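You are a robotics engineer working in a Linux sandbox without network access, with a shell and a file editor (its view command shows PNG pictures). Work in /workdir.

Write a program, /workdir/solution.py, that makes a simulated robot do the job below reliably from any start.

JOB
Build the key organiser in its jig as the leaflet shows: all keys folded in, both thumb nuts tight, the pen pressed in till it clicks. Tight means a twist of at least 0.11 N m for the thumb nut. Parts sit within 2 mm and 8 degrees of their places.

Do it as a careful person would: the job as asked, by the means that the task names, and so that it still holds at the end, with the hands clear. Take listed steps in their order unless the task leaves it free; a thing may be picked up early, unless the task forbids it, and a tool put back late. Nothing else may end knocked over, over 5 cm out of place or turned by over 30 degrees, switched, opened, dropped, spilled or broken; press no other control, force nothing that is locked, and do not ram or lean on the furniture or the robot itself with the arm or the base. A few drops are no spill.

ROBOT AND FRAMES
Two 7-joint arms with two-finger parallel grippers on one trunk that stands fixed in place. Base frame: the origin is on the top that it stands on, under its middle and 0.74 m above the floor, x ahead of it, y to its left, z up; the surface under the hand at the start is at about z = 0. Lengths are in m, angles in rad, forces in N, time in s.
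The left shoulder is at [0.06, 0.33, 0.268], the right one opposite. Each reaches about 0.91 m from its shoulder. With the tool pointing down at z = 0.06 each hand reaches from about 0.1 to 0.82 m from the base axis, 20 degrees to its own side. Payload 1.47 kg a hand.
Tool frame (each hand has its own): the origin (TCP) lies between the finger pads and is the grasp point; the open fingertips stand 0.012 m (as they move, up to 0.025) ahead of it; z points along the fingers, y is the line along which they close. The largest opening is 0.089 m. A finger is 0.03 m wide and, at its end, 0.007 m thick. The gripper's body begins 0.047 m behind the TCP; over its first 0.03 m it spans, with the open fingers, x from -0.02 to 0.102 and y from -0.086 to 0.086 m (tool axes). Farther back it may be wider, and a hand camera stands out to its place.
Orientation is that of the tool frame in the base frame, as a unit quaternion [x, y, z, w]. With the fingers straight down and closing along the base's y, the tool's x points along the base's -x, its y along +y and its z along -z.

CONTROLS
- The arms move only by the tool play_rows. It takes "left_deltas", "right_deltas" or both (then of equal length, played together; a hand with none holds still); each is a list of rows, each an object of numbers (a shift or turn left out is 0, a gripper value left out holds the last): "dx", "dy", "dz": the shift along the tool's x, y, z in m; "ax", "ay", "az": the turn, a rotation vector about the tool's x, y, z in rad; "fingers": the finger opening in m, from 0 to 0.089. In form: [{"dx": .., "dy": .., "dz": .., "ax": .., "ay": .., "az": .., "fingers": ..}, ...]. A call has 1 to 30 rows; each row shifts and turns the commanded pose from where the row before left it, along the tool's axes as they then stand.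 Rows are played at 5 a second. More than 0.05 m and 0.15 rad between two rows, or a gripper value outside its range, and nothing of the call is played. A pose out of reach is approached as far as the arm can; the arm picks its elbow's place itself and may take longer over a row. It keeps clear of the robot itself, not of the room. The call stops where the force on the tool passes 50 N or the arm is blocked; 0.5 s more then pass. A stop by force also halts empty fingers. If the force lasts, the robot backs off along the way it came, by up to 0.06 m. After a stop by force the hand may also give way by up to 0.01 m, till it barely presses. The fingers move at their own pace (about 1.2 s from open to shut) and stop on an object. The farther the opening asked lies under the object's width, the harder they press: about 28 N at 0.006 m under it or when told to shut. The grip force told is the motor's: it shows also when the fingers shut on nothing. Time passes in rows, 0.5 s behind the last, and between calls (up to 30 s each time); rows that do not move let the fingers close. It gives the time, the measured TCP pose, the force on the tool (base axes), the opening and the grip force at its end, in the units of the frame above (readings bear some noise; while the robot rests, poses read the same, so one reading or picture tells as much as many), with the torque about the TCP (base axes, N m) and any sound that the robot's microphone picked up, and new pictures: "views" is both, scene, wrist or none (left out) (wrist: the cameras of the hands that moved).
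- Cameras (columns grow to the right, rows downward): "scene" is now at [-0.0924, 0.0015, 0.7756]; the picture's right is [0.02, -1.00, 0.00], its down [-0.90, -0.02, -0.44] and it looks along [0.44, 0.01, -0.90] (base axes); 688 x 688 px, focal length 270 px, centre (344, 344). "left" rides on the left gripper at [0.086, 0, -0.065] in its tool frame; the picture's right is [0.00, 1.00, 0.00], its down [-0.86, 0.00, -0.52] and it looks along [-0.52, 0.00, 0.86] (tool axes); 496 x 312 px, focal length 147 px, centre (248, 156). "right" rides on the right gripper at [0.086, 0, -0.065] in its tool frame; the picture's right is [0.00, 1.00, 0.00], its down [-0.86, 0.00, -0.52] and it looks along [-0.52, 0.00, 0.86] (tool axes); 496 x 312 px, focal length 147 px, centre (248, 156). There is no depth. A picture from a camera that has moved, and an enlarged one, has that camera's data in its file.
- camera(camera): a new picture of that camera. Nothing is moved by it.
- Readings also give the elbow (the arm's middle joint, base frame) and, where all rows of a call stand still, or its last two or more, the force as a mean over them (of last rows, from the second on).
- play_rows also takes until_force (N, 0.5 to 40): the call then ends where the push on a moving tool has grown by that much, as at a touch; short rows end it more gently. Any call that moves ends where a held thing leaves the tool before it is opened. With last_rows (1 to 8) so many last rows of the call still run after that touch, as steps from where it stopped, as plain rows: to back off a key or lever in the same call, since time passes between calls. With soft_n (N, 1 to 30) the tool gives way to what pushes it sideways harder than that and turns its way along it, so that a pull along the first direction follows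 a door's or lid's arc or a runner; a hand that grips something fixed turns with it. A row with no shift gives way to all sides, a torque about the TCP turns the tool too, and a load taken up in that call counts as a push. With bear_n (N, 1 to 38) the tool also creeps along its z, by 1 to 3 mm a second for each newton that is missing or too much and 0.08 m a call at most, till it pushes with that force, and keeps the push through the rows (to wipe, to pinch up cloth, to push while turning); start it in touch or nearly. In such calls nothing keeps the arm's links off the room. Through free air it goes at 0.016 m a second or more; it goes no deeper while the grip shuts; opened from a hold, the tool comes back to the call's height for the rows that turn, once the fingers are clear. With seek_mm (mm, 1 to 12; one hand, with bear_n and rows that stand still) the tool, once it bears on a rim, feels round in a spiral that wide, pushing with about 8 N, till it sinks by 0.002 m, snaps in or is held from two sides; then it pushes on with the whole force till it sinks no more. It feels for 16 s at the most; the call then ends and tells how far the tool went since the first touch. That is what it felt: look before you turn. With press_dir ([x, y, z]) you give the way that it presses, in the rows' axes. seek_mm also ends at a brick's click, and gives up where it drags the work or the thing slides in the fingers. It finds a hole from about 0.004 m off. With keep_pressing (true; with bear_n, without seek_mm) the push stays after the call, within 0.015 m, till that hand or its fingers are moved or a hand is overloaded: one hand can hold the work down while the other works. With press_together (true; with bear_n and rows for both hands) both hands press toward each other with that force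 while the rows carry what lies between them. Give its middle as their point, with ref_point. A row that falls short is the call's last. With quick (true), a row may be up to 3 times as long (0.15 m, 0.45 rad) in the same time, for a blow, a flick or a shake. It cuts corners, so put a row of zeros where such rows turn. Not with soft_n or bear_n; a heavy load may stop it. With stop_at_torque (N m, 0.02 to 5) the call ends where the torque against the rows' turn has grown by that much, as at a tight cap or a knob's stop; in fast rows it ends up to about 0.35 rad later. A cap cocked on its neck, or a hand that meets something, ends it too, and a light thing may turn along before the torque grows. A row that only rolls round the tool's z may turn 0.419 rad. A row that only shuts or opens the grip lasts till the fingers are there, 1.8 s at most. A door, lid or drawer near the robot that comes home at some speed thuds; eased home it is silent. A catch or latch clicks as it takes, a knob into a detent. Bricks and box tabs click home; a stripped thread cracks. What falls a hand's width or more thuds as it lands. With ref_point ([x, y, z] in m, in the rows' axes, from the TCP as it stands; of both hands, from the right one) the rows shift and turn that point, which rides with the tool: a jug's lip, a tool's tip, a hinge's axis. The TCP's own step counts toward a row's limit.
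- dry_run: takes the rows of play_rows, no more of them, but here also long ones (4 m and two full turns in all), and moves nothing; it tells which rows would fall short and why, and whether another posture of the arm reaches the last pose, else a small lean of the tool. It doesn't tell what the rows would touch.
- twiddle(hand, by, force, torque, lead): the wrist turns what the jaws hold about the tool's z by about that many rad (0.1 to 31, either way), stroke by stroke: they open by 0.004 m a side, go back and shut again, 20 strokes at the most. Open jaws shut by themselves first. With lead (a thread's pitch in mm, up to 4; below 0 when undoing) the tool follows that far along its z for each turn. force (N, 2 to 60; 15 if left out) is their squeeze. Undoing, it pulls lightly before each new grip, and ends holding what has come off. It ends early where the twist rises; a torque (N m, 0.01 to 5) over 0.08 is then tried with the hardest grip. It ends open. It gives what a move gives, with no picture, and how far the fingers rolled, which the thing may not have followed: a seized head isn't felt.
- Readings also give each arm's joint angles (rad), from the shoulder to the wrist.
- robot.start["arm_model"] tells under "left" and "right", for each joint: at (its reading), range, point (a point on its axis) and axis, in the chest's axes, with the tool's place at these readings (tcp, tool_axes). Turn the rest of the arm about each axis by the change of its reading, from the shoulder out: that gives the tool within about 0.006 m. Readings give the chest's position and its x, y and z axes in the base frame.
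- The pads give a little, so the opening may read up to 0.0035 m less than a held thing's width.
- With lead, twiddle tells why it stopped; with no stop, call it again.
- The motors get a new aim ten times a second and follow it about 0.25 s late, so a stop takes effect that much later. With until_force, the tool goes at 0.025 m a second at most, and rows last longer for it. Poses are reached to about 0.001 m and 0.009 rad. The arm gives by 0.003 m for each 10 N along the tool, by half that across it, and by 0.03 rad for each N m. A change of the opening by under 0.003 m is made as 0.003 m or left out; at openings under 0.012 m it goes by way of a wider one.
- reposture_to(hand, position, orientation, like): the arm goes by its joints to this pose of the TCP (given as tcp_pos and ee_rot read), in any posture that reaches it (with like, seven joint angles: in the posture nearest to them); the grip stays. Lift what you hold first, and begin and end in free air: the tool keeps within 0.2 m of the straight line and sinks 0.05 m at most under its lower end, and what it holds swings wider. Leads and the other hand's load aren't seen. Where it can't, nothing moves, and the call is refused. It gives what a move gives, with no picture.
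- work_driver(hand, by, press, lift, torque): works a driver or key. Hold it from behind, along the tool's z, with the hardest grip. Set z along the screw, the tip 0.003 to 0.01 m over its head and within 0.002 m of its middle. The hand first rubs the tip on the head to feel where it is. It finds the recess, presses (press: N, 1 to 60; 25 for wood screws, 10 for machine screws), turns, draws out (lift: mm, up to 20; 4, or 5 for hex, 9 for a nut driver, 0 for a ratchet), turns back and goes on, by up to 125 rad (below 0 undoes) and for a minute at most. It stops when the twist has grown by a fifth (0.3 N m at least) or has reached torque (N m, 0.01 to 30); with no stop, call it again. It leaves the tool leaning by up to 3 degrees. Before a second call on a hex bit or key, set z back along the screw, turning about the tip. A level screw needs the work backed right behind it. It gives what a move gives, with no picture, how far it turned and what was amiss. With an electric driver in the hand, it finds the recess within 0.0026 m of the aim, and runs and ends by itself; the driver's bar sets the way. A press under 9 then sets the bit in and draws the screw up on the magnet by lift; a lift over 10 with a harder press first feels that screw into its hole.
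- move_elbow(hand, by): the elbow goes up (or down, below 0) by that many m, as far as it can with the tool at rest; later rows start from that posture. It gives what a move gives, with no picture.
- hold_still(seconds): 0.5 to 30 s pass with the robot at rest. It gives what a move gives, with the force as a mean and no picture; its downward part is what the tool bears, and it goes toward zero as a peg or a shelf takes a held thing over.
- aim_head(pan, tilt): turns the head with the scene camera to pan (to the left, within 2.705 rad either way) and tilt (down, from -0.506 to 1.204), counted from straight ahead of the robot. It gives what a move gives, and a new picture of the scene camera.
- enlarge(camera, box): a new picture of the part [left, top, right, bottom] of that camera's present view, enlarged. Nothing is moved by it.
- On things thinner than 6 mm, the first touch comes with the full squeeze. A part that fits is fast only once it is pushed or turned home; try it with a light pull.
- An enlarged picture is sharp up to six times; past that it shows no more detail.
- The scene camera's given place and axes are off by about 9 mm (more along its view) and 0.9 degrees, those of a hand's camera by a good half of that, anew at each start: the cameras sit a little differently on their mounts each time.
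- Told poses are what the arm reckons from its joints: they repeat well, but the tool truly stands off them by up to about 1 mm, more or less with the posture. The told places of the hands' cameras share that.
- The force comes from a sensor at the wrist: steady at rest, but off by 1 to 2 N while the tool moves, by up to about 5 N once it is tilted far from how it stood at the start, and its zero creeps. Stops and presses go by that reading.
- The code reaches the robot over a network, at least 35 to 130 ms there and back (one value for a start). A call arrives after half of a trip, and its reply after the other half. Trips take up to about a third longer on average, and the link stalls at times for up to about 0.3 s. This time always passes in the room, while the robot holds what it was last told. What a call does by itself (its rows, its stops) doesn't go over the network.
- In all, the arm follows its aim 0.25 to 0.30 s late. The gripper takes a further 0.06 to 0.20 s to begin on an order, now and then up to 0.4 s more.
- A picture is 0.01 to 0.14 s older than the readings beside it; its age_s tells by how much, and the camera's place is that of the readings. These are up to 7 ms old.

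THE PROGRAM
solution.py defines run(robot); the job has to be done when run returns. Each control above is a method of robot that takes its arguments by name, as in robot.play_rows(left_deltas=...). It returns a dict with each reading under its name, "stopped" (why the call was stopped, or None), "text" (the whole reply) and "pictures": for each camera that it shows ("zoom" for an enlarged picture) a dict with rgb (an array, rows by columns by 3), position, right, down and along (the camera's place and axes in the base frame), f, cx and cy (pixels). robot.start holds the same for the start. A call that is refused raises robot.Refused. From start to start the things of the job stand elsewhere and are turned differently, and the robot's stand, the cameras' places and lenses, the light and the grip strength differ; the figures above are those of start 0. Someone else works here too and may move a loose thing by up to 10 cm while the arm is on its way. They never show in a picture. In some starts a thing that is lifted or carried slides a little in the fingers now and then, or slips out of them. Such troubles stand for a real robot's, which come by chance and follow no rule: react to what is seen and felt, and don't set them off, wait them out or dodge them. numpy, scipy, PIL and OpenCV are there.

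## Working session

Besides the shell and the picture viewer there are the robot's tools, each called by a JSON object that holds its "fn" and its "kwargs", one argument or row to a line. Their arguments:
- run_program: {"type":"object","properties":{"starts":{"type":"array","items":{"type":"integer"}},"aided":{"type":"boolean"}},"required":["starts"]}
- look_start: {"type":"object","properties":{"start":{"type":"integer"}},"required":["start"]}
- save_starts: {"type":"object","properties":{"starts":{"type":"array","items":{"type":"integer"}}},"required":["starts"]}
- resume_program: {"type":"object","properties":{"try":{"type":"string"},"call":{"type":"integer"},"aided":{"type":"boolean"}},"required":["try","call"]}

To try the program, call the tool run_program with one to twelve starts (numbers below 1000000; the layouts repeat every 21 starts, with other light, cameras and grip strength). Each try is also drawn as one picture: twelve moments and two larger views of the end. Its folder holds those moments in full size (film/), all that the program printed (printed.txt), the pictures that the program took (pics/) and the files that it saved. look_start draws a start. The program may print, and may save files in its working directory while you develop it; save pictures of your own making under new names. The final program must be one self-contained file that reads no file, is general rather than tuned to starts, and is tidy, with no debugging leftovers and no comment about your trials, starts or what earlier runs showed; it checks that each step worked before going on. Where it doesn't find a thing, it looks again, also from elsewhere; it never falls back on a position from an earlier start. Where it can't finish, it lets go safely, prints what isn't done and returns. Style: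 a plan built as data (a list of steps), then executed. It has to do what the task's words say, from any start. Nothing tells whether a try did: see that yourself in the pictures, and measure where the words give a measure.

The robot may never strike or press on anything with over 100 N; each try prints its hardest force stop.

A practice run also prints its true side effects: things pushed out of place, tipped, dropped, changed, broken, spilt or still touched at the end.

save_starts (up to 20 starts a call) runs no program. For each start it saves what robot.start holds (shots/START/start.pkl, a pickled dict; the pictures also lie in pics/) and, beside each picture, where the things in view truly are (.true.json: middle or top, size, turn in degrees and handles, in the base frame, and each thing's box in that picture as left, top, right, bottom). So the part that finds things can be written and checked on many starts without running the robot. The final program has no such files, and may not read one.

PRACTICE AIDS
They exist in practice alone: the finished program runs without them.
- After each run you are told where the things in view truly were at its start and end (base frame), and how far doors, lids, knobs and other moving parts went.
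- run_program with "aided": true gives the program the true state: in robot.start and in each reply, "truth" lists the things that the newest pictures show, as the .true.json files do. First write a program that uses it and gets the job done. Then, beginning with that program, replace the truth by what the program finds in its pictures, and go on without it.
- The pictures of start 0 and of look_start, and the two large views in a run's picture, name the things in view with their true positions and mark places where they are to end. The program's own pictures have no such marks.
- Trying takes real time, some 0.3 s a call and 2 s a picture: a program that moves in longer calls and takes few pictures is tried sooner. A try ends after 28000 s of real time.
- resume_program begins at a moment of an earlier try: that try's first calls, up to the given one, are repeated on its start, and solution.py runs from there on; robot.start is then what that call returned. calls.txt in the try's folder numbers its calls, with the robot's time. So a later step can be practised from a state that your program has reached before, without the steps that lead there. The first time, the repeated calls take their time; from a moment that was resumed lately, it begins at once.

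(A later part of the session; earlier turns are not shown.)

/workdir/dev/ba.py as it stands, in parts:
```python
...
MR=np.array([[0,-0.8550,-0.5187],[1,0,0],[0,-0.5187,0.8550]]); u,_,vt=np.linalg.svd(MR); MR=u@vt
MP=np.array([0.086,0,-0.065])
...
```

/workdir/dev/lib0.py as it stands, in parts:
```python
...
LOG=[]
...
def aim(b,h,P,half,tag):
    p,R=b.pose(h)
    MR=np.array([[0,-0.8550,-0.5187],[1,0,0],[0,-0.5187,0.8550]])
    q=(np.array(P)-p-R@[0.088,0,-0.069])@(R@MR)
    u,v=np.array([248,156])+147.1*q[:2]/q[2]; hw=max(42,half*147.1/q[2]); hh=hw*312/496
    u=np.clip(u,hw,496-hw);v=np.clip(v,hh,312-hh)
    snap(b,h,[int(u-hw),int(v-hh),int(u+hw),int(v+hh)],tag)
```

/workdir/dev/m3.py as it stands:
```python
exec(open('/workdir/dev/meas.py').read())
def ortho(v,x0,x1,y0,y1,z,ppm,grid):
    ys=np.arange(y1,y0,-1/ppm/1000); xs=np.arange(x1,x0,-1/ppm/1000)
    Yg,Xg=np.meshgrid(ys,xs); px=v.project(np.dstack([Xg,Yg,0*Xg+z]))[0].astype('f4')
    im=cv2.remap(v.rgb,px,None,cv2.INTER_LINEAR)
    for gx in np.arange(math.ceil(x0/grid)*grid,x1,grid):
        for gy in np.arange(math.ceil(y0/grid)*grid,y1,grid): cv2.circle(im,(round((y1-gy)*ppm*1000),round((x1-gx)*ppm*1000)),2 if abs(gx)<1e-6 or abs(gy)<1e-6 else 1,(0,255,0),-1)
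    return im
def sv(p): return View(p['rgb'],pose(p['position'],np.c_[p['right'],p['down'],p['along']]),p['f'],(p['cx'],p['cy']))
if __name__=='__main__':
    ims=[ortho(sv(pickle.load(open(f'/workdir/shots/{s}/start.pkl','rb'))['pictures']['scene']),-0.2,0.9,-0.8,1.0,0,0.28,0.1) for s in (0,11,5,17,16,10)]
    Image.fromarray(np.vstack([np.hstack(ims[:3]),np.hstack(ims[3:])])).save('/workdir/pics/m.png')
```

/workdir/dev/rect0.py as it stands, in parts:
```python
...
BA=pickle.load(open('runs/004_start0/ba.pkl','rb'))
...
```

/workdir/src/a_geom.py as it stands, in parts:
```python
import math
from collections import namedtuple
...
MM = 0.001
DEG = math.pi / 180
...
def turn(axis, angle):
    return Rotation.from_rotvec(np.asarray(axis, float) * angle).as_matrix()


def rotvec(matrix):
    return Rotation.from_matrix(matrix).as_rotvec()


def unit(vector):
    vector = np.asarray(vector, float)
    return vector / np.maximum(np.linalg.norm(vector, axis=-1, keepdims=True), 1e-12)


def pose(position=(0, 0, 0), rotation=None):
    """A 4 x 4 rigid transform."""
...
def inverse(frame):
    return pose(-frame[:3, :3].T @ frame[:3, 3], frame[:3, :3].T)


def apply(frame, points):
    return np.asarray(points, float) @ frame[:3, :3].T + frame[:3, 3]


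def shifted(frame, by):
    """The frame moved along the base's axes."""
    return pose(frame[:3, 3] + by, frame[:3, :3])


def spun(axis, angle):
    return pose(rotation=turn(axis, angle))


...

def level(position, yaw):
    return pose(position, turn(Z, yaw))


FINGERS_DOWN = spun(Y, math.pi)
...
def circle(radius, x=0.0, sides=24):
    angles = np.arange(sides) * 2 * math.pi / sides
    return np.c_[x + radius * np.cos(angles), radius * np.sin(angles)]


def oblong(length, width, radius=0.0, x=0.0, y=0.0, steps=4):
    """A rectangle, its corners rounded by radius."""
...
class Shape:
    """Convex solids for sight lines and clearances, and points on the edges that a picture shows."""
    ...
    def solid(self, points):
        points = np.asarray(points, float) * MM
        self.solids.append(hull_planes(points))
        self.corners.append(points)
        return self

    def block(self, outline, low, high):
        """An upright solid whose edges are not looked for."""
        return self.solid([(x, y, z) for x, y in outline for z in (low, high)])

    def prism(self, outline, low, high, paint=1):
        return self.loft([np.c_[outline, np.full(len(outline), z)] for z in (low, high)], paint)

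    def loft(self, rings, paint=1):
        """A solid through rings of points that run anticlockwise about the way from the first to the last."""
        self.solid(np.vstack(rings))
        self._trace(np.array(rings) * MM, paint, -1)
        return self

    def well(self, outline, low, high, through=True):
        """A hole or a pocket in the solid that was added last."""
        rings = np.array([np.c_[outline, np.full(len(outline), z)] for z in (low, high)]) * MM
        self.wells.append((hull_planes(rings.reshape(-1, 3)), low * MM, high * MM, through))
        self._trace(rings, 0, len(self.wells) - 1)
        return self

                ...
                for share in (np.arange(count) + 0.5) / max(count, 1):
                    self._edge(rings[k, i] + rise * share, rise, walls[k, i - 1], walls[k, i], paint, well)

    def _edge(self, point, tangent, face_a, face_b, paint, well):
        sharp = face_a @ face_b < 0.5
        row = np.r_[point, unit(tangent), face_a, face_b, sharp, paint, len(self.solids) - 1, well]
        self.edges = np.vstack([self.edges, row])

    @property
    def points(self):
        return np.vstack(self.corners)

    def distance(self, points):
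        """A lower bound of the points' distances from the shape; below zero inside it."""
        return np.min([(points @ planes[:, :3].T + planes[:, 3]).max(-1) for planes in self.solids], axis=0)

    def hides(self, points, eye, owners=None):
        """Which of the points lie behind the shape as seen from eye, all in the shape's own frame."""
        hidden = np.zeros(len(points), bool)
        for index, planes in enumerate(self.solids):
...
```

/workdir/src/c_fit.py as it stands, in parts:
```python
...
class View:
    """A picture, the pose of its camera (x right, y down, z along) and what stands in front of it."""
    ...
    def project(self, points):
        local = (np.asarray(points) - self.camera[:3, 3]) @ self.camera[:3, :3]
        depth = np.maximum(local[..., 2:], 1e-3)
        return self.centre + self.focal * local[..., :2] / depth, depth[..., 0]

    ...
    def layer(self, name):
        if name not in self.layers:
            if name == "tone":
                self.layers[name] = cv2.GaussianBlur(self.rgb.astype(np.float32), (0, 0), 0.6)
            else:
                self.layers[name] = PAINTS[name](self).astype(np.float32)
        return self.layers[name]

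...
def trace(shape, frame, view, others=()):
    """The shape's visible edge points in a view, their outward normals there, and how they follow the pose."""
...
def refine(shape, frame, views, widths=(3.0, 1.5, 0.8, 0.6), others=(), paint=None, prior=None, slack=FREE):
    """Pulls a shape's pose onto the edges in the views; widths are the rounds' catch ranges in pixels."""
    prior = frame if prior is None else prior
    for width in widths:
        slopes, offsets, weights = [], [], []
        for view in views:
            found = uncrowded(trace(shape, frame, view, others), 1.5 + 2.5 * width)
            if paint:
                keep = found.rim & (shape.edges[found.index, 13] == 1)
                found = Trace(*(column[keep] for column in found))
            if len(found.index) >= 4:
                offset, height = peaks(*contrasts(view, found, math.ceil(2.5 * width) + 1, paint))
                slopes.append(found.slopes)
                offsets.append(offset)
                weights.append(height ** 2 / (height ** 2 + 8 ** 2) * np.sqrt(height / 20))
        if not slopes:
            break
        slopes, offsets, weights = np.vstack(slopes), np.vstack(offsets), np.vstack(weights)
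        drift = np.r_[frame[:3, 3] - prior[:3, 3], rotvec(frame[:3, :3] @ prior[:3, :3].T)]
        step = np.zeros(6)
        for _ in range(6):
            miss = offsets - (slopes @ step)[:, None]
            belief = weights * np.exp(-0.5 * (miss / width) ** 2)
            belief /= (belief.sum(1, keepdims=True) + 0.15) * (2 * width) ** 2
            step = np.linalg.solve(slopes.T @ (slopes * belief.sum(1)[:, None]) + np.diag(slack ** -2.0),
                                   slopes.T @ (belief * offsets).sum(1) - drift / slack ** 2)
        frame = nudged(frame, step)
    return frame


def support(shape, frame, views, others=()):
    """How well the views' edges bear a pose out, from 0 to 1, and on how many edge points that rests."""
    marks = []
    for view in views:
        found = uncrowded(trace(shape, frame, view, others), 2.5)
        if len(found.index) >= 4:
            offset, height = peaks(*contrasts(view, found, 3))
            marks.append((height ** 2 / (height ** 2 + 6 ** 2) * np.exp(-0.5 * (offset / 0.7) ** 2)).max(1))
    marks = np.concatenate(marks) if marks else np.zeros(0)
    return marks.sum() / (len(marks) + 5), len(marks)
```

View /workdir/pics/m.png

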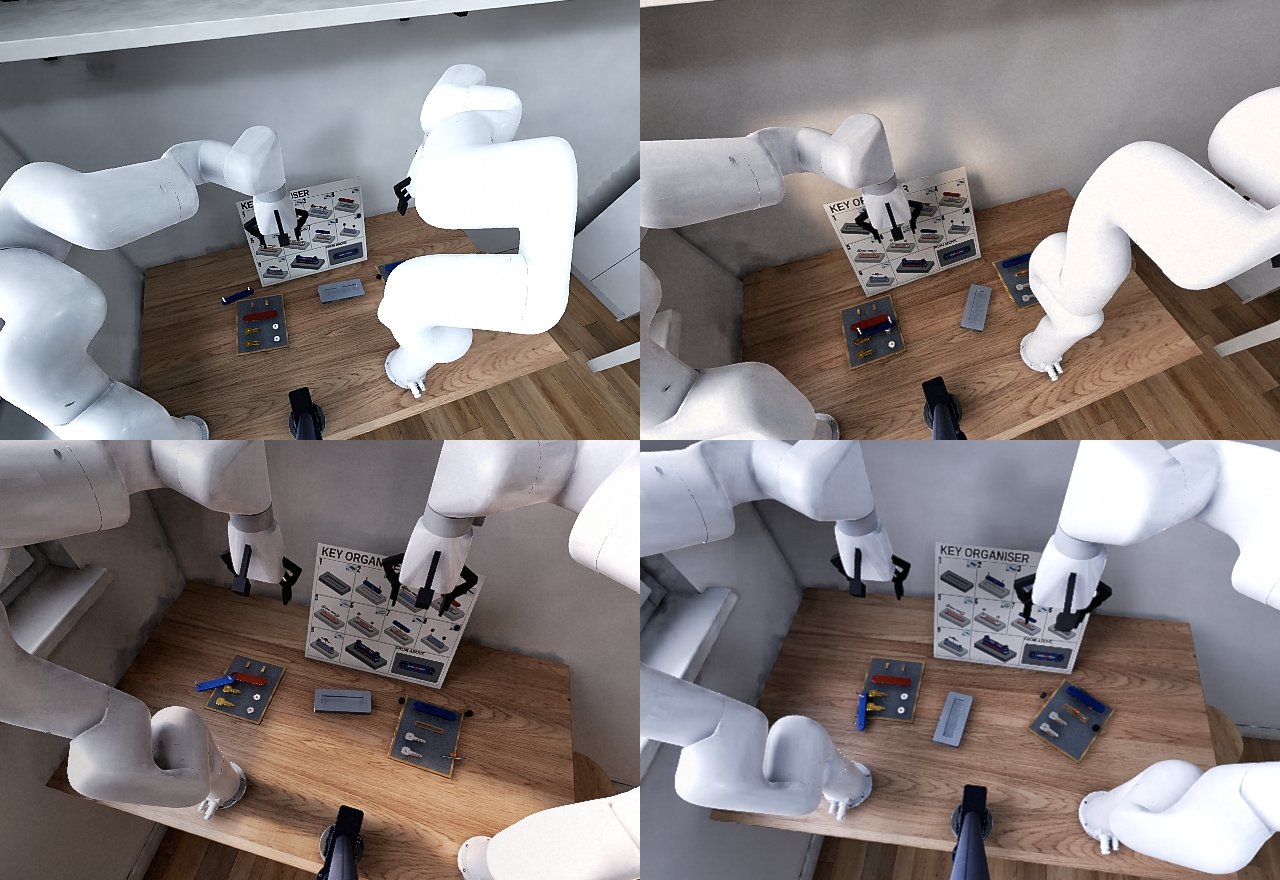

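```bash
cd /workdir; export OMP_NUM_THREADS=1; cat > /tmp/a.py <<'E'
exec(open('/workdir/dev/m3.py').read().split("if __name__")[0])
def wall(v,y,x0,x1,z0,z1,ppm=600):
    xs=np.arange(x0,x1,1/ppm); zs=np.arange(z1,z0,-1/ppm); Xg,Zg=np.meshgrid(xs,zs)
    im=cv2.remap(v.rgb,v.project(np.dstack([Xg,0*Xg+y,Zg]))[0].astype('f4'),None,cv2.INTER_LINEAR)
    for gx in np.arange(x0,x1,.1):
        for gz in np.arange(z0,z1,.1): cv2.circle(im,(round((gx-x0)*ppm),round((z1-gz)*ppm)),2 if abs(gx)<1e-6 or abs(gz)<1e-6 else 1,(0,255,0),-1)
    return im
ims=[wall(sv(pickle.load(open(f'/workdir/shots/{s}/start.pkl','rb'))['pictures']['scene']),y,-0.2,0.8,-0.2,0.6,400) for s,y in ((16,0.8),(8,0.7),(9,0.755))]
ims2=[wall(sv(pickle.load(open(f'/workdir/shots/{s}/start.pkl','rb'))['pictures']['left']),y,-0.2,0.8,-0.2,0.6,400) for s,y in ((16,0.8),(8,0.7),(9,0.755))]
Image.fromarray(np.vstack([np.hstack(ims),np.hstack(ims2)])).save('/workdir/pics/m.png')
E
python3 /tmp/a.py
```

```text
(no output)
```

View /workdir/pics/m.png

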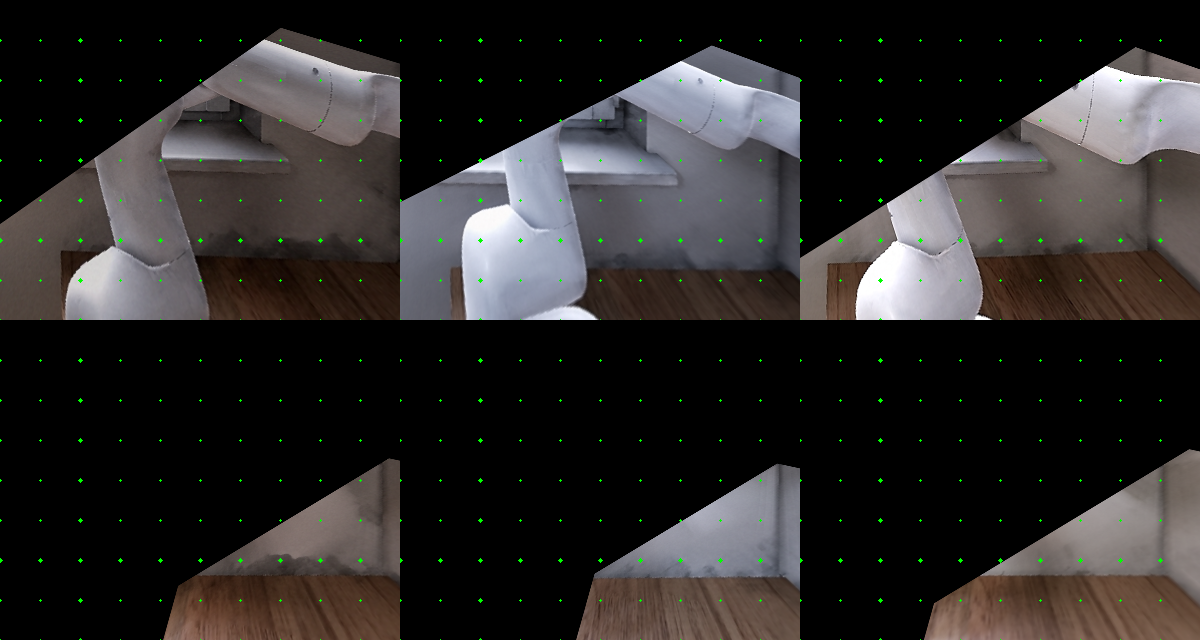

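```bash
cd /workdir
python3 - <<'E'
import re
p='/workdir/src/a_geom.py'; s=open(p).read()
s=s.replace('''    @property
    def points(self):
        return np.vstack(self.corners)
''','''    def join(self, other, frame):
        """Adds another shape that stands at frame, which may be turned only about z."""
        back = inverse(frame)
        edges = other.edges.copy()
        edges[:, :12] = (edges[:, :12].reshape(-1, 4, 3) @ frame[:3, :3].T).reshape(-1, 12)
        edges[:, :3] += frame[:3, 3]
        edges[:, 14] += len(self.solids)
        edges[:, 15] += (edges[:, 15] >= 0) * len(self.wells)
        self.edges = np.vstack([self.edges, edges])
        self.solids += [planes @ back for planes in other.solids]
        self.corners += [apply(frame, points) for points in other.corners]
        self.wells += [(planes @ back, low + frame[2, 3], high + frame[2, 3], through)
                       for planes, low, high, through in other.wells]
        return self

    def only(self, wanted):
        """Keeps just the edge points for which wanted, given their places in mm, is true."""
        self.edges = self.edges[wanted(*self.edges[:, :3].T / MM)]
        return self

    @property
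    def points(self):
        return np.vstack(self.corners)

    @property
    def outer(self):
        """Corners and edge points, enough to stand for the shape's skin."""
        return np.vstack(self.corners + [self.edges[self.edges[:, 15] < 0, :3]])
''')
s=s.replace('''def level(position, yaw):''','''def level(position, yaw=0.0):''')
s=s.replace('''def spun(axis, angle):''','''def slid(x=0.0, y=0.0, z=0.0):
    return pose((x, y, z))


def spun(axis, angle):''')
open(p,'w').write(s)
p='/workdir/src/c_fit.py'; s=open(p).read()
s=s.replace('''    """Pulls a shape's pose onto the edges in the views; widths are the rounds' catch ranges in pixels."""
    prior = frame if prior is None else prior
    for width in widths:
        slopes, offsets, weights = [], [], []
        for view in views:
''','''    """Pulls a pose onto the edges in the views; widths are the rounds' catch ranges in pixels.

    The shape may be a list, with one shape for each view."""
    prior = frame if prior is None else prior
    shapes = shape if isinstance(shape, list) else [shape] * len(views)
    for width in widths:
        slopes, offsets, weights = [], [], []
        for shape, view in zip(shapes, views):
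''')
s=s.replace('''    marks = []
    for view in views:
''','''    marks = []
    for shape, view in zip(shape if isinstance(shape, list) else [shape] * len(views), views):
''')
open(p,'w').write(s)
E
cat > src/b_parts.py <<'E'


# ---------------------------------------------------------------- the kit and the gripper

POST_AT, POST_TOP = 47, 32
PLATE = oblong(120, 26, 13, steps=5)
KEY_OUTLINE = [(10.8, 4), (9.9, 7.3), (7.3, 9.9), (3.7, 11), (-3.7, 11), (-7.3, 9.9), (-9.9, 7.3), (-11, 3.7),
               (-11, -3.7), (-9.9, -7.3), (-7.3, -9.9), (-3.7, -11), (3.7, -11), (7.3, -9.9), (9.9, -7.3),
               (10.8, -4), (41.1, -4), (43.9, -1.3), (37, 3.7), (34, 1.1), (31, 3.3), (28, 0.8), (24.9, 3.6),
               (22, 1.5), (19.2, 4)]


def holed_plate(thickness):
    shape = Shape().prism(PLATE, 0, thickness)
    for x in (POST_AT, -POST_AT):
        shape.well(circle(3.1, x), 0, thickness)
    return shape


def post_scale():
    shape = Shape().prism(PLATE, 0, 6)
    shape.spacing = 1 * MM
    for x in (POST_AT, -POST_AT):
        profile = ((2.5, 6), (2.5, POST_TOP - 1), (1.6, POST_TOP))
        shape.loft([np.c_[circle(radius, x, 16), np.full(16, z)] for radius, z in profile], paint=2)
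    return shape


def mini_pen():
    """Along x with its tip ahead and its tab up; the origin is on the barrel's axis."""
    profile = ((3, -31), (3, 21), (0.6, 31))
    shape = Shape(1.0).loft([np.c_[np.full(16, x), circle(radius, sides=16)] for radius, x in profile], paint=2)
    return shape.prism(oblong(16, 6), 0, 10).only(lambda x, y, z: (z > 1) | (np.abs(x) > 8.1) | (z < -0.1))


def finger():
    """The finger on the tool's +y side, from the end of its pad's face."""
    shape = Shape(1.5)
    for width, inner, outer, end, radius, length in ((29, 0, 2, -1.2, 2.3, 40), (32, 2, 6.9, 0, 3.6, 42),
                                                     (15.9, 6.9, 13.9, -6.4, 7.9, 52)):
        x, z = oblong(width, length, radius, y=end - length / 2, steps=3).T
        shape.loft([np.c_[x, np.full(len(x), y), z] for y in (outer, inner)])
    points, owners = shape.edges[:, :3], shape.edges[:, 14]
    buried = [((points @ planes[:, :3].T + planes[:, 3]).max(1) < 0.3 * MM) & (owners != index)
              for index, planes in enumerate(shape.solids)]
    shape.edges[:, 12] = 0
    return shape.only(lambda x, y, z: (z > -34) & ~np.any(buried, axis=0))


JIG = Shape(3.0).prism(oblong(160, 72, 5), 0, 18).well(oblong(121.2, 27.2), 12, 18, through=False)
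POST_SCALE = post_scale()
KEY = Shape(1.2).prism(KEY_OUTLINE, 0, 2.2).well(circle(3.1), 0, 2.2)
LINER = holed_plate(2)
RING = Shape(1.2).prism(circle(9), 0, 3).well(circle(3.1), 0, 3)
PEN_SCALE = holed_plate(8).well(oblong(67, 7.5), 3.5, 8, through=False)
NUT = Shape(1.2).prism(circle(10), -6, 6).well(circle(2.8), -6, 6)
PEN = mini_pen()
FINGER = finger()
PALM = Shape().block(oblong(128, 80, x=42), -110, -47).block(oblong(90, 90, 30), -300, -100)


def fingertip(gap):
    """How far the fingertips stand ahead of the tool's origin at this opening."""
    return (math.sqrt(55 ** 2 - (gap / MM / 2 - 8.95) ** 2) - 30.24) * MM


def fingers(gap):
    side = slid(0, gap / 2, fingertip(gap))
    return Shape().join(FINGER, side).join(FINGER, spun(Z, math.pi) @ side)


def linkage(gap):
    """The bars that carry the fingers."""
    half, tip = gap / MM / 2, fingertip(gap) / MM
    shape = Shape()
    for side in (1, -1):
        section = [(half + 2, tip - 42), (half + 16, tip - 36), (min(half + 54, 87), -38), (45, -75), (10, -50)]
        shape.solid([(x, side * y, z) for y, z in section for x in (-18, 18)])
    return shape
E
cat > src/e_chain.py <<'E'


# ---------------------------------------------------------------- arm kinematics

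class Chain:
    """One arm's joints, with balls that stand for its links. Postures come in batches, seven angles each."""

    HAND = slice(7, None)

    def __init__(self, model, chest):
        self.rest = np.array(model["at"])
        self.low, self.high = np.array(model["range"]).T
        self.points = apply(chest, model["point"])
        self.axes = unit(np.array(model["axis"]) @ chest[:3, :3].T)
        self.skews = np.cross(np.eye(3), self.axes[:, None])
        self.tcp = chest @ pose(model["tcp"], Rotation.from_matrix(np.transpose(model["tool_axes"])).as_matrix())
        self.shoulder = self.points[1]
        elbow, wrist, flange = self.points[[3, 5, 6]]
        balls = [(0, self.shoulder * (1, 1, 0.15), 0.065), (0, self.shoulder * (1, 1, 0.55), 0.06),
                 (0, self.shoulder, 0.06), (1, (self.shoulder + self.points[2]) / 2, 0.06), (2, elbow, 0.08),
                 (3, (elbow + wrist) / 2, 0.06), (4, wrist, 0.055),
                 (5, flange - 0.09 * self.tcp[:3, 2], 0.05), (5, flange - 0.02 * self.tcp[:3, 2], 0.045)]
        balls += [(6, apply(self.tcp, place), radius) for place, radius in (
            ((0, 0, -0.1), 0.045), ((0.08, 0, -0.07), 0.035), ((0, 0.045, -0.045), 0.03),
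            ((0, -0.045, -0.045), 0.03), ((0, 0, 0), 0.028))]
        self.owners, self.centres, self.radii = (np.array(column) for column in zip(*balls))

    def links(self, joints):
        """How each link is displaced from where it stood at the start."""
        angles = (joints - self.rest)[..., None, None]
        moves = np.tile(np.eye(4), angles.shape[:-2] + (1, 1))
        moves[..., :3, :3] += np.sin(angles) * self.skews + (1 - np.cos(angles)) * (self.skews @ self.skews)
        moves[..., :3, 3] = self.points - (moves[..., :3, :3] @ self.points[..., None])[..., 0]
        for k in range(1, 7):
            moves[..., k, :, :] = moves[..., k - 1, :, :] @ moves[..., k, :, :]
        return moves

    def tool(self, joints):
        return self.links(joints)[..., 6, :, :] @ self.tcp

    def balls(self, joints):
        moves = self.links(joints)[..., self.owners, :, :]
        return (moves[..., :3, :3] @ self.centres[..., None])[..., 0] + moves[..., :3, 3]

    def seeds(self, goals, twist):
        """Elbow-up postures near the goals, with the third joint at twist."""
        joints = np.tile((0, -0.3, twist, 2.1, 0, 1.3, 0.0), (len(goals), 1))
        have, want = self.tool(joints[0])[:3, 3] - self.shoulder, goals[:, :3, 3] - self.shoulder
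        joints[:, 0] = (np.arctan2(want[:, 1], want[:, 0]) - math.atan2(have[1], have[0])) * self.axes[0, 2]
        rest = self.tool(joints)[:, :3, :3].transpose(0, 2, 1) @ goals[:, :3, :3]
        roll = np.arctan2(rest[:, 1, 0] - rest[:, 0, 1], rest[:, 0, 0] + rest[:, 1, 1])
        joints[:, 6] = roll * np.sign(self.axes[6] @ self.tcp[:3, 2])
        return joints

    def solve(self, goals, joints, rounds=14):
        """Postures that reach the goals from these seeds with the third joint held, and which of them do."""
        joints = np.array(joints, float)
        for _ in range(rounds):
            moves = self.links(joints)
            tool = moves[:, 6] @ self.tcp
            axes = (moves[..., :3, :3] @ self.axes[..., None])[..., 0]
            points = (moves[..., :3, :3] @ self.points[..., None])[..., 0] + moves[..., :3, 3]
            slopes = np.concatenate([np.cross(axes, tool[:, None, :3, 3] - points), 0.2 * axes], 2)
            slopes[:, 2] = 0
            miss = np.c_[goals[:, :3, 3] - tool[:, :3, 3],
                         0.1 * np.cross(tool[:, :3, :3], goals[:, :3, :3], axis=1).sum(2)]
            normal = slopes @ slopes.transpose(0, 2, 1) + 1e-5 * np.eye(7)
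            step = np.linalg.solve(normal, slopes @ miss[..., None])[..., 0]
            joints += step / np.maximum(np.abs(step).max(1, keepdims=True) / 0.4, 1)
        joints[:, 6] = (joints[:, 6] + math.pi) % (2 * math.pi) - math.pi
        return joints, (np.linalg.norm(miss, axis=1) < 1 * MM) & (self.margins(joints).min(1) > 0.03)

    def margins(self, joints):
        return np.minimum(joints - self.low, self.high - joints)

    def own_room(self, balls):
        """The least room between the wrist or hand and the arm's own foot and upper arm."""
        gaps = np.linalg.norm(balls[..., :4, None, :] - balls[..., None, 6:, :], axis=-1)
        return (gaps - self.radii[:4, None] - self.radii[6:]).min((-1, -2))

    def room(self, balls, others):
        """The least room between this arm's moving links and some of the other arm's balls."""
        gaps = np.linalg.norm(balls[..., 3:, None, :] - others, axis=-1)
        return (gaps - self.radii[3:, None] - self.radii[:len(others)]).min((-1, -2))
E
cat > src/f_arm.py <<'E'


# ---------------------------------------------------------------- the robot's arms and their cameras

class Trouble(Exception):
    """Something did not go as planned; the step may be tried again."""


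def quaternion(frame):
    return Rotation.from_matrix(frame[:3, :3]).as_quat().tolist()


def camera_of(picture):
    axes = np.c_[picture["right"], picture["down"], picture["along"]]
    return pose(picture["position"], Rotation.from_matrix(axes).as_matrix())


class Arm:
    """One arm: its newest readings, the pose that it was last told, and its camera."""

    def __init__(self, robot, name, arms):
        self.robot, self.name, self.arms = robot, name, arms
        start = robot.start
        chest = pose(start["chest position"], np.transpose(start["chest axes"]))
        self.chain = Chain(start["arm_model"][name], chest)
        self.read(start)
        self.aim = self.tool
        picture = start["pictures"][name]
        self.mount = self.told_mount = inverse(self.tool) @ camera_of(picture)
        self.lens = picture["f"], (picture["cx"], picture["cy"])
        self.size = np.array(picture["rgb"].shape[1::-1])
        self.held = None

    @property
    def other(self):
        return next(arm for arm in self.arms if arm is not self)

    def read(self, reply):
        def reading(what):
            return np.array(reply[f"{self.name}_{what}"])
        self.tool = pose(reading("tcp_pos"), Rotation.from_quat(reading("ee_rot")).as_matrix())
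        self.joints, self.gap = reading("joint angles"), float(reading("finger_gap"))
        self.force, self.torque = reading("ft_force"), reading("ft_torque")

    def call(self, control, **arguments):
        try:
            reply = getattr(self.robot, control)(**arguments)
        except self.robot.Refused as refusal:
            raise Trouble(f"{control} was refused: {refusal}") from None
        for arm in self.arms:
            arm.read(reply)
        if reply["stopped"] or control == "twiddle":
            self.aim = self.tool
        return reply

    def rows(self, goals, stride=0.03, swing=0.12):
        """Rows that lead the commanded pose along straight lines through the goals."""
        rows, at = [], self.aim
        for goal in goals:
            shift, spin = goal[:3, 3] - at[:3, 3], rotvec(at[:3, :3].T @ goal[:3, :3])
            count = max(1, math.ceil(np.linalg.norm(shift) / stride), math.ceil(np.linalg.norm(spin) / swing))
            for k in range(count):
                local = (at[:3, :3] @ turn(spin, k / count)).T @ shift
                rows.append(dict(zip(("dx", "dy", "dz", "ax", "ay", "az"), (np.r_[local, spin] / count).tolist())))
            at = goal
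        return rows

    def play(self, rows, **options):
        return self.call("play_rows", **{f"{self.name}_deltas": rows}, **options)

    def move(self, *goals, gap=None, stride=0.03, **options):
        """Moves along straight lines; tells why the move was stopped, if it was."""
        rows = self.rows(goals, stride)
        if gap is not None:
            rows[0]["fingers"] = float(gap)
        self.aim = goals[-1]
        for first in range(0, len(rows), 30):
            stopped = self.play(rows[first:first + 30], **options)["stopped"]
            if stopped:
                return stopped
        return None

    def can_move(self, *goals):
        rows = self.rows(goals, stride=0.2, swing=0.6)
        return "short" not in self.robot.dry_run(**{f"{self.name}_deltas": rows})["text"]

    def grip(self, gap):
        self.play([{"fingers": float(gap)}])

    def swing_to(self, goal, joints):
        """Moves by the joints."""
        self.aim = self.tool
        stopped = self.call("reposture_to", hand=self.name, position=goal[:3, 3].tolist(),
                            orientation=quaternion(goal), like=joints.tolist())["stopped"]
        if stopped:
            raise Trouble(f"the {self.name} arm was stopped on its way: {stopped}")
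        self.aim = goal

    def screens(self, tool, gap):
        return [(shape, tool) for shape in (fingers(gap), linkage(gap), PALM)]

    def sight(self, tool, gap=None):
        """What the camera would take in from this pose of the tool, as a view without a picture."""
        return View(np.empty((*self.size[::-1], 0)), tool @ self.mount, *self.lens,
                    self.screens(tool, self.gap if gap is None else gap))

    def snap(self, points, zoom=None):
        """An enlarged picture of the points: a single one, or as many joined as that zoom needs."""
        pixels = self.sight(self.tool).project(points)[0].clip(0, self.size)
        low, high = pixels.min(0) - 3, pixels.max(0) + 3
        units = self.size // math.gcd(*self.size.tolist())
        wanted = ((high - low) / self.size).max() if zoom is None else 1 / zoom
        tile = units * math.ceil(np.clip(wanted, 1 / 6, 1) * self.size[0] / units[0])
        counts = np.clip(np.ceil((high - low) / tile - 0.15), 1, self.size // tile).astype(int)
        corner = np.clip(np.round((low + high - counts * tile) / 2), 0, self.size - counts * tile).astype(int)
        tiles = [[self.robot.enlarge(camera=self.name, box=np.r_[first, first + tile].tolist())["pictures"]["zoom"]
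                  for first in corner + tile * [(column, row) for column in range(counts[0])]]
                 for row in range(counts[1])]
        first = tiles[0][0]
        tool = pose(self.tool[:3, 3], camera_of(first)[:3, :3] @ self.told_mount[:3, :3].T)
        view = View(np.vstack([np.hstack([picture["rgb"] for picture in row]) for row in tiles]), tool @ self.mount,
                    first["f"], (first["cx"], first["cy"]), self.screens(tool, self.gap))
        view.tool = tool
        return view
E
cat > dev/build.py <<'E'
import sys,glob
# python3 dev/build.py [probe.py] : concatenates src (without the main when a probe is given) into solution.py
files=sorted(glob.glob('/workdir/src/*.py'))
text=''.join(open(f).read() for f in files)
for extra in sys.argv[1:]: text+='\n\n'+open(extra).read()
open('/workdir/solution.py','w').write(text)
compile(text,'solution.py','exec'); print(len(text.splitlines()),'lines')
E
cat > dev/all.py <<'E'
import glob,pickle,json,time,sys
for _f in sorted(glob.glob('/workdir/src/*.py')): exec(compile(open(_f).read(),_f,'exec'))
from PIL import Image
np.set_printoptions(precision=3,suppress=True,linewidth=200)
def draw(view,items,k=1,others=()):
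    im=cv2.resize(view.rgb,None,fx=k,fy=k,interpolation=cv2.INTER_CUBIC if k>=1 else cv2.INTER_AREA)
    for sh,fr in items:
        t=trace(sh,fr,view,others)
        for p,r in zip(t.pixels,t.rim): cv2.circle(im,tuple(((p+0.5)*k*16-8).astype(int)),10,(0,255,0) if r else (255,255,0),-1,cv2.LINE_AA,4)
    return im
def sheet(ims,cols,out='/workdir/pics/m.png'):
    H=max(i.shape[0] for i in ims);W=max(i.shape[1] for i in ims); m=np.zeros((H*math.ceil(len(ims)/cols),W*cols,3),'u1')
    for n,i in enumerate(ims):
        if i.ndim==2: i=np.dstack([(i*255).clip(0,255).astype('u1')]*3)
        m[n//cols*H:,n%cols*W:][:i.shape[0],:i.shape[1]]=i
    Image.fromarray(m).save(out)
def start_of(s): return pickle.load(open(f'/workdir/shots/{s}/start.pkl','rb'))
E
export OMP_NUM_THREADS=1; cat > /tmp/a.py <<'E'
exec(open('/workdir/dev/all.py').read())
class R: start=start_of(0)
arms=[]; arms+= [Arm(R,n,arms) for n in('left','right')]
L=pickle.load(open('/workdir/runs/004_start0/log.pkl','rb'))
for a in arms:
    E=[]
    for l in L:
        r=l['read']; T=a.chain.tool(np.array(r[a.name+'_joint angles'])); E.append(np.r_[(T[:3,3]-r[a.name+'_tcp_pos'])*1000,rotvec(T[:3,:3]@Rotation.from_quat(r[a.name+'_ee_rot']).as_matrix().T)/DEG])
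    print(np.abs(E).max(0)); print(a.mount)
    goals=np.array([level((0.06+r,a.chain.shoulder[1],0.04),y*DEG)@FINGERS_DOWN for r in(0.14,0.17,0.2,0.3,0.5,0.7,0.8) for y in (90,180)])
    for tw in (0,0.6,1.0):
        t=time.time(); q,ok=a.chain.solve(goals,a.chain.seeds(goals,tw)); 
        print(tw,time.time()-t); 
        if a.name=='right': print(np.c_[q,ok,a.chain.own_room(a.chain.balls(q))][1::2])
print([k for k in L[0]['keys']])
E
python3 /tmp/a.py
```

```text
[0.494 0.829 0.885 0.182 0.098 0.155]
[[-0.002 -0.855 -0.519  0.087]
 [ 1.    -0.002 -0.    -0.   ]
 [-0.001 -0.519  0.855 -0.065]
 [ 0.     0.     0.     1.   ]]
0 0.004730701446533203
0.6 0.0043354034423828125
1.0 0.004366159439086914
[0.586 0.432 0.622 0.138 0.151 0.1  ]
[[-0.    -0.855 -0.519  0.086]
 [ 1.    -0.     0.     0.001]
 [-0.001 -0.519  0.855 -0.065]
 [ 0.     0.     0.     1.   ]]
0 0.004494428634643555
[[ 0.    -1.329  0.     3.418 -0.     1.053  0.     0.    -0.048]
 [ 0.    -0.838  0.     3.295 -0.     0.685  0.     0.    -0.019]
 [ 0.    -0.585  0.     3.189 -0.     0.537  0.     0.     0.01 ]
 [ 0.    -0.143  0.     2.853 -0.     0.431  0.     1.     0.11 ]
 [ 0.     0.391  0.     2.124 -0.     0.626  0.     1.     0.271]
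 [ 0.     1.063  0.     0.954 -0.     1.125 -0.     1.     0.384]
 [ 0.     1.554  0.     0.049 -0.     1.523 -0.     0.     0.377]]
0.6 0.0043447017669677734
[[-0.08  -1.325  0.6    3.397  0.655  1.118 -0.239  0.    -0.044]
 [-0.246 -0.875  0.6    3.266  0.668  0.774 -0.347  0.    -0.011]
 [-0.347 -0.631  0.6    3.162  0.616  0.615 -0.367  0.     0.018]
 [-0.549 -0.168  0.6    2.849  0.223  0.441 -0.157  1.     0.111]
 [-0.587  0.473  0.6    2.108 -0.423  0.679  0.297  1.     0.273]
 [-0.283  1.147  0.6    0.93  -0.584  1.205  0.223  1.     0.385]
 [-0.022  1.537  0.6    0.105 -0.623  1.536  0.063  0.     0.38 ]]
1.0 0.004404306411743164
[[-0.218 -1.406  1.     3.362  1.043  1.29  -0.411  0.    -0.036]
 [-0.481 -1.033  1.     3.226  1.045  0.989 -0.566  0.    -0.   ]
 [-0.626 -0.789  1.     3.121  0.983  0.8   -0.602  1.     0.03 ]
 [-0.901 -0.235  1.     2.836  0.443  0.474 -0.314  1.     0.115]
 [-0.941  0.686  1.     2.071 -0.803  0.835  0.544  1.     0.279]
 [-0.413  1.285  1.     0.9   -0.978  1.338  0.331  1.     0.386]
 [-0.123  1.497  1.     0.3   -1.025  1.526  0.155  0.     0.388]]
['stopped', 'text', '2.00 times; it has an f, cx and cy of its own', 'truth', 'pictures']
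```

```bash
cd /workdir; export OMP_NUM_THREADS=1; cat > /tmp/a.py <<'E'
exec(open('/workdir/dev/all.py').read())
sys.path.insert(0,'/workdir/dev')
from ba import MR,MP,orth
from rect0 import BA
L=pickle.load(open('/workdir/runs/004_start0/log.pkl','rb'))
PAINTS={'dark':lambda v:1/(1+(v.layer('tone').max(2)/55)**4)}
ims=[]
for h in ('left','right'):
    F=[l for l in L if l['tag']=='fing' and l['h']==h]
    print([(l['read'][h+'_finger_gap'],round(l['pic']['f'])) for l in F])
    R,m=BA[h,'tcp'][:2]; true=pose(m,R); nom=pose(MP,MR)
    V=[View(l['pic']['rgb'],nom,l['pic']['f'],(l['pic']['cx'],l['pic']['cy'])) for l in F]; S=[fingers(l['read'][h+'_finger_gap']) for l in F]
    for idx in ([0],[0,3],[0,2,3],[0,4],list(range(len(F)-1))):
        t=time.time()
        v=[V[i] for i in idx]; s=[S[i] for i in idx]; sl=np.array([6*MM]*3+[1*DEG]*3)
        D=refine(s,np.eye(4),v,(12,8,5,3),paint='dark',slack=sl)
        D=refine(s,D,v,(2,1.2,0.8,0.6,0.6),prior=np.eye(4),slack=sl)
        est=inverse(D)@nom; E=est@inverse(true)
        print(idx,(est[:3,3]-true[:3,3])*1000,rotvec(E[:3,:3])/DEG,'err at tips',(apply(E,[0,0,0.025])-[0,0,0.025])*1000,'at 8cm',(apply(E,[0,0,0.1])-[0,0,0.1])*1000,np.round(support(s,D,v),2),round(time.time()-t,2))
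    ims+=[draw(V[i],[(S[i],D)]) for i in (0,3)]
sheet(ims,2)
E
python3 /tmp/a.py
```

```text
[(0.0888, 294), (0.06, 294), (0.04, 440), (0.026, 588), (0.018, 588), (0.006, 588), (0.0, 588)]
[0] [-0.465  1.18  -0.333] [0.338 0.313 0.322] err at tips [0.039 0.178 0.114] at 8cm [ 0.45  -0.264  0.111] [  0.76 168.  ] 0.05
[0, 3] [-0.165  0.267 -0.041] [0.033 0.04  0.035] err at tips [-0.101  0.165  0.017] at 8cm [-0.049  0.121  0.017] [  0.8 330. ] 0.07
[0, 2, 3] [-0.191  0.253 -0.116] [0.033 0.076 0.025] err at tips [-0.07   0.165 -0.006] at 8cm [ 0.03   0.121 -0.006] [  0.81 502.  ] 0.1
[0, 4] [-0.137  0.244 -0.024] [0.029 0.026 0.024] err at tips [-0.095  0.164  0.014] at 8cm [-0.061  0.126  0.014] [  0.79 331.  ] 0.07
[0, 1, 2, 3, 4, 5] [-0.127  0.222 -0.117] [0.013 0.05  0.025] err at tips [-0.047  0.166 -0.045] at 8cm [ 0.018  0.149 -0.045] [  0.8 997. ] 0.19
[(0.0888, 294), (0.06, 294), (0.04, 440), (0.026, 588), (0.018, 588), (0.006, 588), (0.0, 588)]
[0] [-0.394 -0.065 -0.244] [ 0.027  0.322 -0.065] err at tips [ 0.145 -0.008  0.259] at 8cm [ 0.566 -0.044  0.257] [  0.9 170. ] 0.04
[0, 3] [-0.228  0.076  0.035] [ 0.058  0.147 -0.016] err at tips [0.018 0.005 0.265] at 8cm [ 0.211 -0.071  0.265] [  0.9 338. ] 0.07
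[0, 2, 3] [-0.248  0.074 -0.021] [ 0.057  0.169 -0.018] err at tips [0.036 0.006 0.244] at 8cm [ 0.257 -0.069  0.243] [  0.92 510.  ] 0.1
[0, 4] [-0.25   0.034  0.001] [ 0.041  0.174 -0.026] err at tips [0.04  0.006 0.272] at 8cm [ 0.267 -0.048  0.272] [  0.9 338. ] 0.07
[0, 1, 2, 3, 4, 5] [-0.247  0.036 -0.044] [ 0.045  0.181 -0.029] err at tips [0.055 0.006 0.239] at 8cm [ 0.292 -0.053  0.238] [   0.92 1021.  ] 0.18
```

View /workdir/pics/m.png

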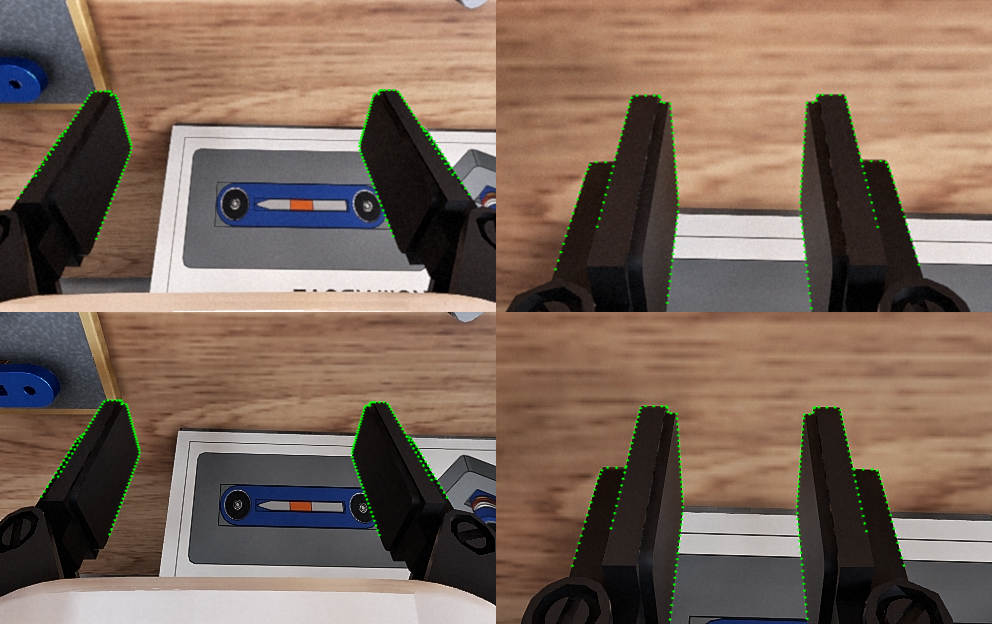

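```bash
cd /workdir; cat > src/g_motion.py <<'E'


# ---------------------------------------------------------------- choosing postures and ways

TRAVEL_FLOOR = 65 * MM
TWISTS = (0.0, 0.6, -0.6, 1.1, -1.1)
HAND_POINTS = np.vstack([oblong(44, 2 * half, x=0) @ np.eye(2, 3) + (0, 0, z)
                         for half, z in ((30, 25), (55, 15), (87, -40))] + [PALM.points / MM]) * MM


def down_at(position, yaw):
    """The tool pointing down; at a yaw of zero its camera is on the robot's side."""
    return level(position, yaw) @ FINGERS_DOWN


def shortfall(room, wanted):
    return np.maximum(wanted - room, 0) / wanted


class Mover:
    """Plans and makes the arms' long moves, clear of the leaflet, the room's sides and each other."""

    def __init__(self, arms):
        self.arms = arms
        self.standing = []
        self.sides = [-0.45, 0.45]

    def rooms(self, arm, joints):
        """For each posture, the room above the travel floor, to what stands tall, to itself and to the sides."""
        tools, balls, radii = arm.chain.tool(joints), arm.chain.balls(joints), arm.chain.radii
        points = HAND_POINTS
        if arm.held:
            points = np.vstack([points, apply(arm.held.grip, arm.held.shape.points[::3])])
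        points = points @ tools[..., :3, :3].swapaxes(-1, -2) + tools[..., None, :3, 3]
        tall = np.ones(joints.shape[:-1])
        for thing in self.standing:
            back = inverse(thing.frame)
            tall = np.minimum(tall, thing.shape.distance(apply(back, points)).min(-1))
            tall = np.minimum(tall, (thing.shape.distance(apply(back, balls)) - radii)[..., 3:9].min(-1))
        foot = arm.other.chain.balls(arm.other.joints)[:3]
        wide = np.minimum(balls[..., 1] - self.sides[0], self.sides[1] - balls[..., 1]) - radii
        return np.stack([points[..., 2].min(-1) - TRAVEL_FLOOR, tall - 20 * MM,
                         np.minimum(arm.chain.own_room(balls), arm.chain.room(balls, foot)),
                         wide[..., 3:].min(-1)], -1)

    def postures(self, arm, goals):
        """For chains of goals (n by steps by 4 by 4), the best postures along each, and their costs."""
        count, steps = goals.shape[:2]
        chain = arm.chain
        goals = np.tile(goals, (len(TWISTS), 1, 1, 1))
        joints = np.vstack([chain.seeds(goals[:count, 0], twist) for twist in TWISTS])
        cost, found = 0.4 * np.abs(joints[:, 2]), []
        for step in range(steps):
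            joints, reached = chain.solve(goals[:, step], joints, 8 if step else 14)
            _, tall, own, wide = self.rooms(arm, joints).T
            strain = (shortfall(chain.margins(joints), np.array([0.3, 0.3, 0.3, 0.15, 0.3, 0.3, 0.7])) ** 2).sum(1)
            strain += shortfall(joints[:, 5], 0.3) + 2 * shortfall(own, 40 * MM) ** 2 + 30 * np.maximum(-wide, 0)
            cost += strain / steps + np.where(reached & (own > 0) & (tall > -16 * MM) & (wide > -50 * MM), 0, np.inf)
            if found:
                cost[np.abs(joints - found[-1]).max(1) > 1.2] = np.inf
            found.append(joints)
        cost = (cost + 0.03 * np.abs(found[0] - arm.joints).max(1)).reshape(-1, count)
        best = cost.argmin(0) * count + np.arange(count)
        return np.stack(found, 1)[best], cost.min(0)

    def way(self, arm, end):
        """Postures to pass on the way to end, the last being end itself, and samples of the whole way."""
        chain, begin = arm.chain, arm.joints
        floor = np.minimum(self.rooms(arm, np.array([begin, end])).min(0), 0) - 4 * MM
        middles = np.array([begin + share * (end - begin) for share in (0.5, 0.15, 0.85)])
        detours = sorted(itertools.product((0, -0.07, -0.14, 0.07), (0, 0.05, 0.11, 0.2)), key=np.linalg.norm)
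        ways = [[end]]
        for ahead, up in detours[1:]:
            vias, reached = chain.solve(np.array([shifted(tool, (ahead, 0, up)) for tool in chain.tool(middles)]), middles)
            ways += [[via, end] for via in vias[reached]] + [[vias[1], vias[2], end]] * int(reached[1:].all())
        for stops in ways:
            samples = np.vstack([np.linspace(a, b, 16) for a, b in zip([begin] + stops, stops)])
            if (self.rooms(arm, samples) >= floor).all():
                return stops, samples
        raise Trouble(f"no clear way for the {arm.name} arm")

    def make_way(self, arm, passing):
        """Parks the other arm where it leaves room for these postures of this one."""
        other, swept = arm.other, arm.chain.balls(passing)
        if arm.chain.room(swept, other.chain.balls(other.joints)).min() > 45 * MM:
            return
        shoulder = other.chain.shoulder
        bearings = np.sign(shoulder[1]) * np.array([-15, 0, 20, 45, 70]) * DEG
        spots = np.array([[down_at((shoulder[0] + reach * math.cos(bearing), shoulder[1] + reach * math.sin(bearing), z),
                                   bearing + yaw)]
                          for bearing in bearings for reach, z in ((0.3, 0.3), (0.27, 0.42))
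                          for yaw in (math.pi, 2, -2)])
        joints, costs = self.postures(other, spots)
        rooms = np.array([arm.chain.room(swept, balls).min() for balls in other.chain.balls(joints[:, 0])])
        costs += 4 * shortfall(rooms, 0.1) + np.where(rooms > 10 * MM, 0, np.inf)
        here = arm.chain.balls(arm.joints)
        for best in np.argsort(costs)[:min(6, np.isfinite(costs).sum())]:
            stops, samples = self.way(other, joints[best, 0])
            if other.chain.room(other.chain.balls(samples), here).min() > 0:
                return self.follow(other, stops, spots[best, 0])
        raise Trouble(f"the {other.name} arm cannot make way")

    def follow(self, arm, stops, goal):
        for joints in stops[:-1]:
            arm.swing_to(arm.chain.tool(joints), joints)
        arm.swing_to(goal, stops[-1])

    def rise(self, arm):
        """Backs the hand out along its fingers till it is above the travel floor."""
        lack = -self.rooms(arm, arm.joints)[0]
        if lack > 0:
            arm.move(arm.aim @ slid(z=-(lack + 5 * MM) / max(-arm.aim[2, 2], 0.6)))

    def travel(self, arm, goal, postures):
        """Takes the tool to goal in the first of the postures; the others are those that it will need there."""
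        self.rise(arm)
        stops, samples = self.way(arm, postures[0])
        self.make_way(arm, np.vstack([samples, postures]))
        self.follow(arm, stops, goal)

    def go_to_best(self, options, costs=0.0, arms=None):
        """Travels to the first goal of the cheapest chain of goals that an arm can follow: the arm and its index."""
        options, choices = np.array(options), []
        for arm in arms or self.arms:
            joints, strains = self.postures(arm, options)
            choices += [(cost, index, arm, joints[index]) for index, cost in enumerate(strains + costs) if cost < np.inf]
        trouble = Trouble("the place is out of reach")
        for _, index, arm, joints in sorted(choices, key=lambda choice: choice[0])[:5]:
            try:
                self.travel(arm, options[index, 0], joints)
                if len(joints) == 1 or arm.can_move(*options[index, 1:]):
                    return arm, index
            except Trouble as newest:
                trouble = newest
        raise trouble
E
sed -i 's/^import math$/import itertools\nimport math/' src/a_geom.py
cat > dev/p_survey.py <<'E'
import pickle, time
def dump(view):
    return dict(rgb=view.rgb, tool=view.tool, f=view.focal, c=view.centre+0.5)
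def run(robot):
    arms=[]; arms+=[Arm(robot,n,arms) for n in('left','right')]
    mover=Mover(arms); LOG=[]; truth=list(robot.start['truth'])
    def log(tag,arm,view): LOG.append(dict(tag=tag,h=arm.name,gap=arm.gap,mount=arm.told_mount,**dump(view)))
    enl=robot.enlarge
    try:
        for arm in arms: mover.sides[arm.name=='left']=arm.chain.shoulder[1]*1.36
        for arm in sorted(arms,key=lambda a:-abs(a.tool[1,3])):
            t=time.time()
            mover.go_to_best([[down_at((0.33,arm.chain.shoulder[1]*0.6,0.33),0)]],arms=[arm])
            print(arm.name,arm.joints,(arm.tool[:3,3]-arm.aim[:3,3])/MM,time.time()-t)
        for arm in arms:
            log('over',arm,arm.snap(np.array([(x,y,0) for x in(0,3) for y in (-3,3)]),2))
            log('open',arm,arm.snap(apply(arm.tool,fingers(arm.gap).edges[:,:3])))
            arm.grip(0.018)
            log('shut',arm,arm.snap(apply(arm.tool,fingers(arm.gap).edges[:,:3])))
            arm.grip(0.089)
            truth+=robot.camera(camera=arm.name)['truth']
        seen={(t['name'],round(t['centre'][1],1)):t for t in truth}
        boards=[t for t in seen.values() if 'board' in t['name']]
        mover.sides=[min(t['centre'][1] for t in boards)-0.34,max(t['centre'][1] for t in boards)+0.34]
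        for t in boards[:2]:
            c=np.array(t['centre']); used=None
            yaws=np.arange(12)*30*DEG
            for k in range(2):
                goals=[[down_at(c*(1,1,0)+turn(Z,y)@(-0.01,0,0.235),y)] for y in yaws]
                costs=np.array([0 if used is None else 9*(np.cos(y-used)>-0.1) for y in yaws])+np.array([9*(g[0][0,3]-0.1*np.cos(y)>0.5) for g,y in zip(goals,yaws)])
                arm,i=mover.go_to_best(goals,costs); used=yaws[i]
                print(arm.name,round(used/DEG),arm.joints,(arm.tool[:3,3]-arm.aim[:3,3])/MM)
                log('board',arm,arm.snap(c+np.c_[circle(0.17),np.zeros(24)],3))
        r=robot.enlarge(camera='left',box=[200,50,300,250]); z=r['pictures']['zoom']; print(z['rgb'].shape,z['f'],z['cx'],z['cy'],r['text'])
    finally:
        pickle.dump(dict(log=LOG,truth=truth),open('log.pkl','wb'))
E
python3 dev/build.py dev/p_survey.py
```

```text
841 lines
```

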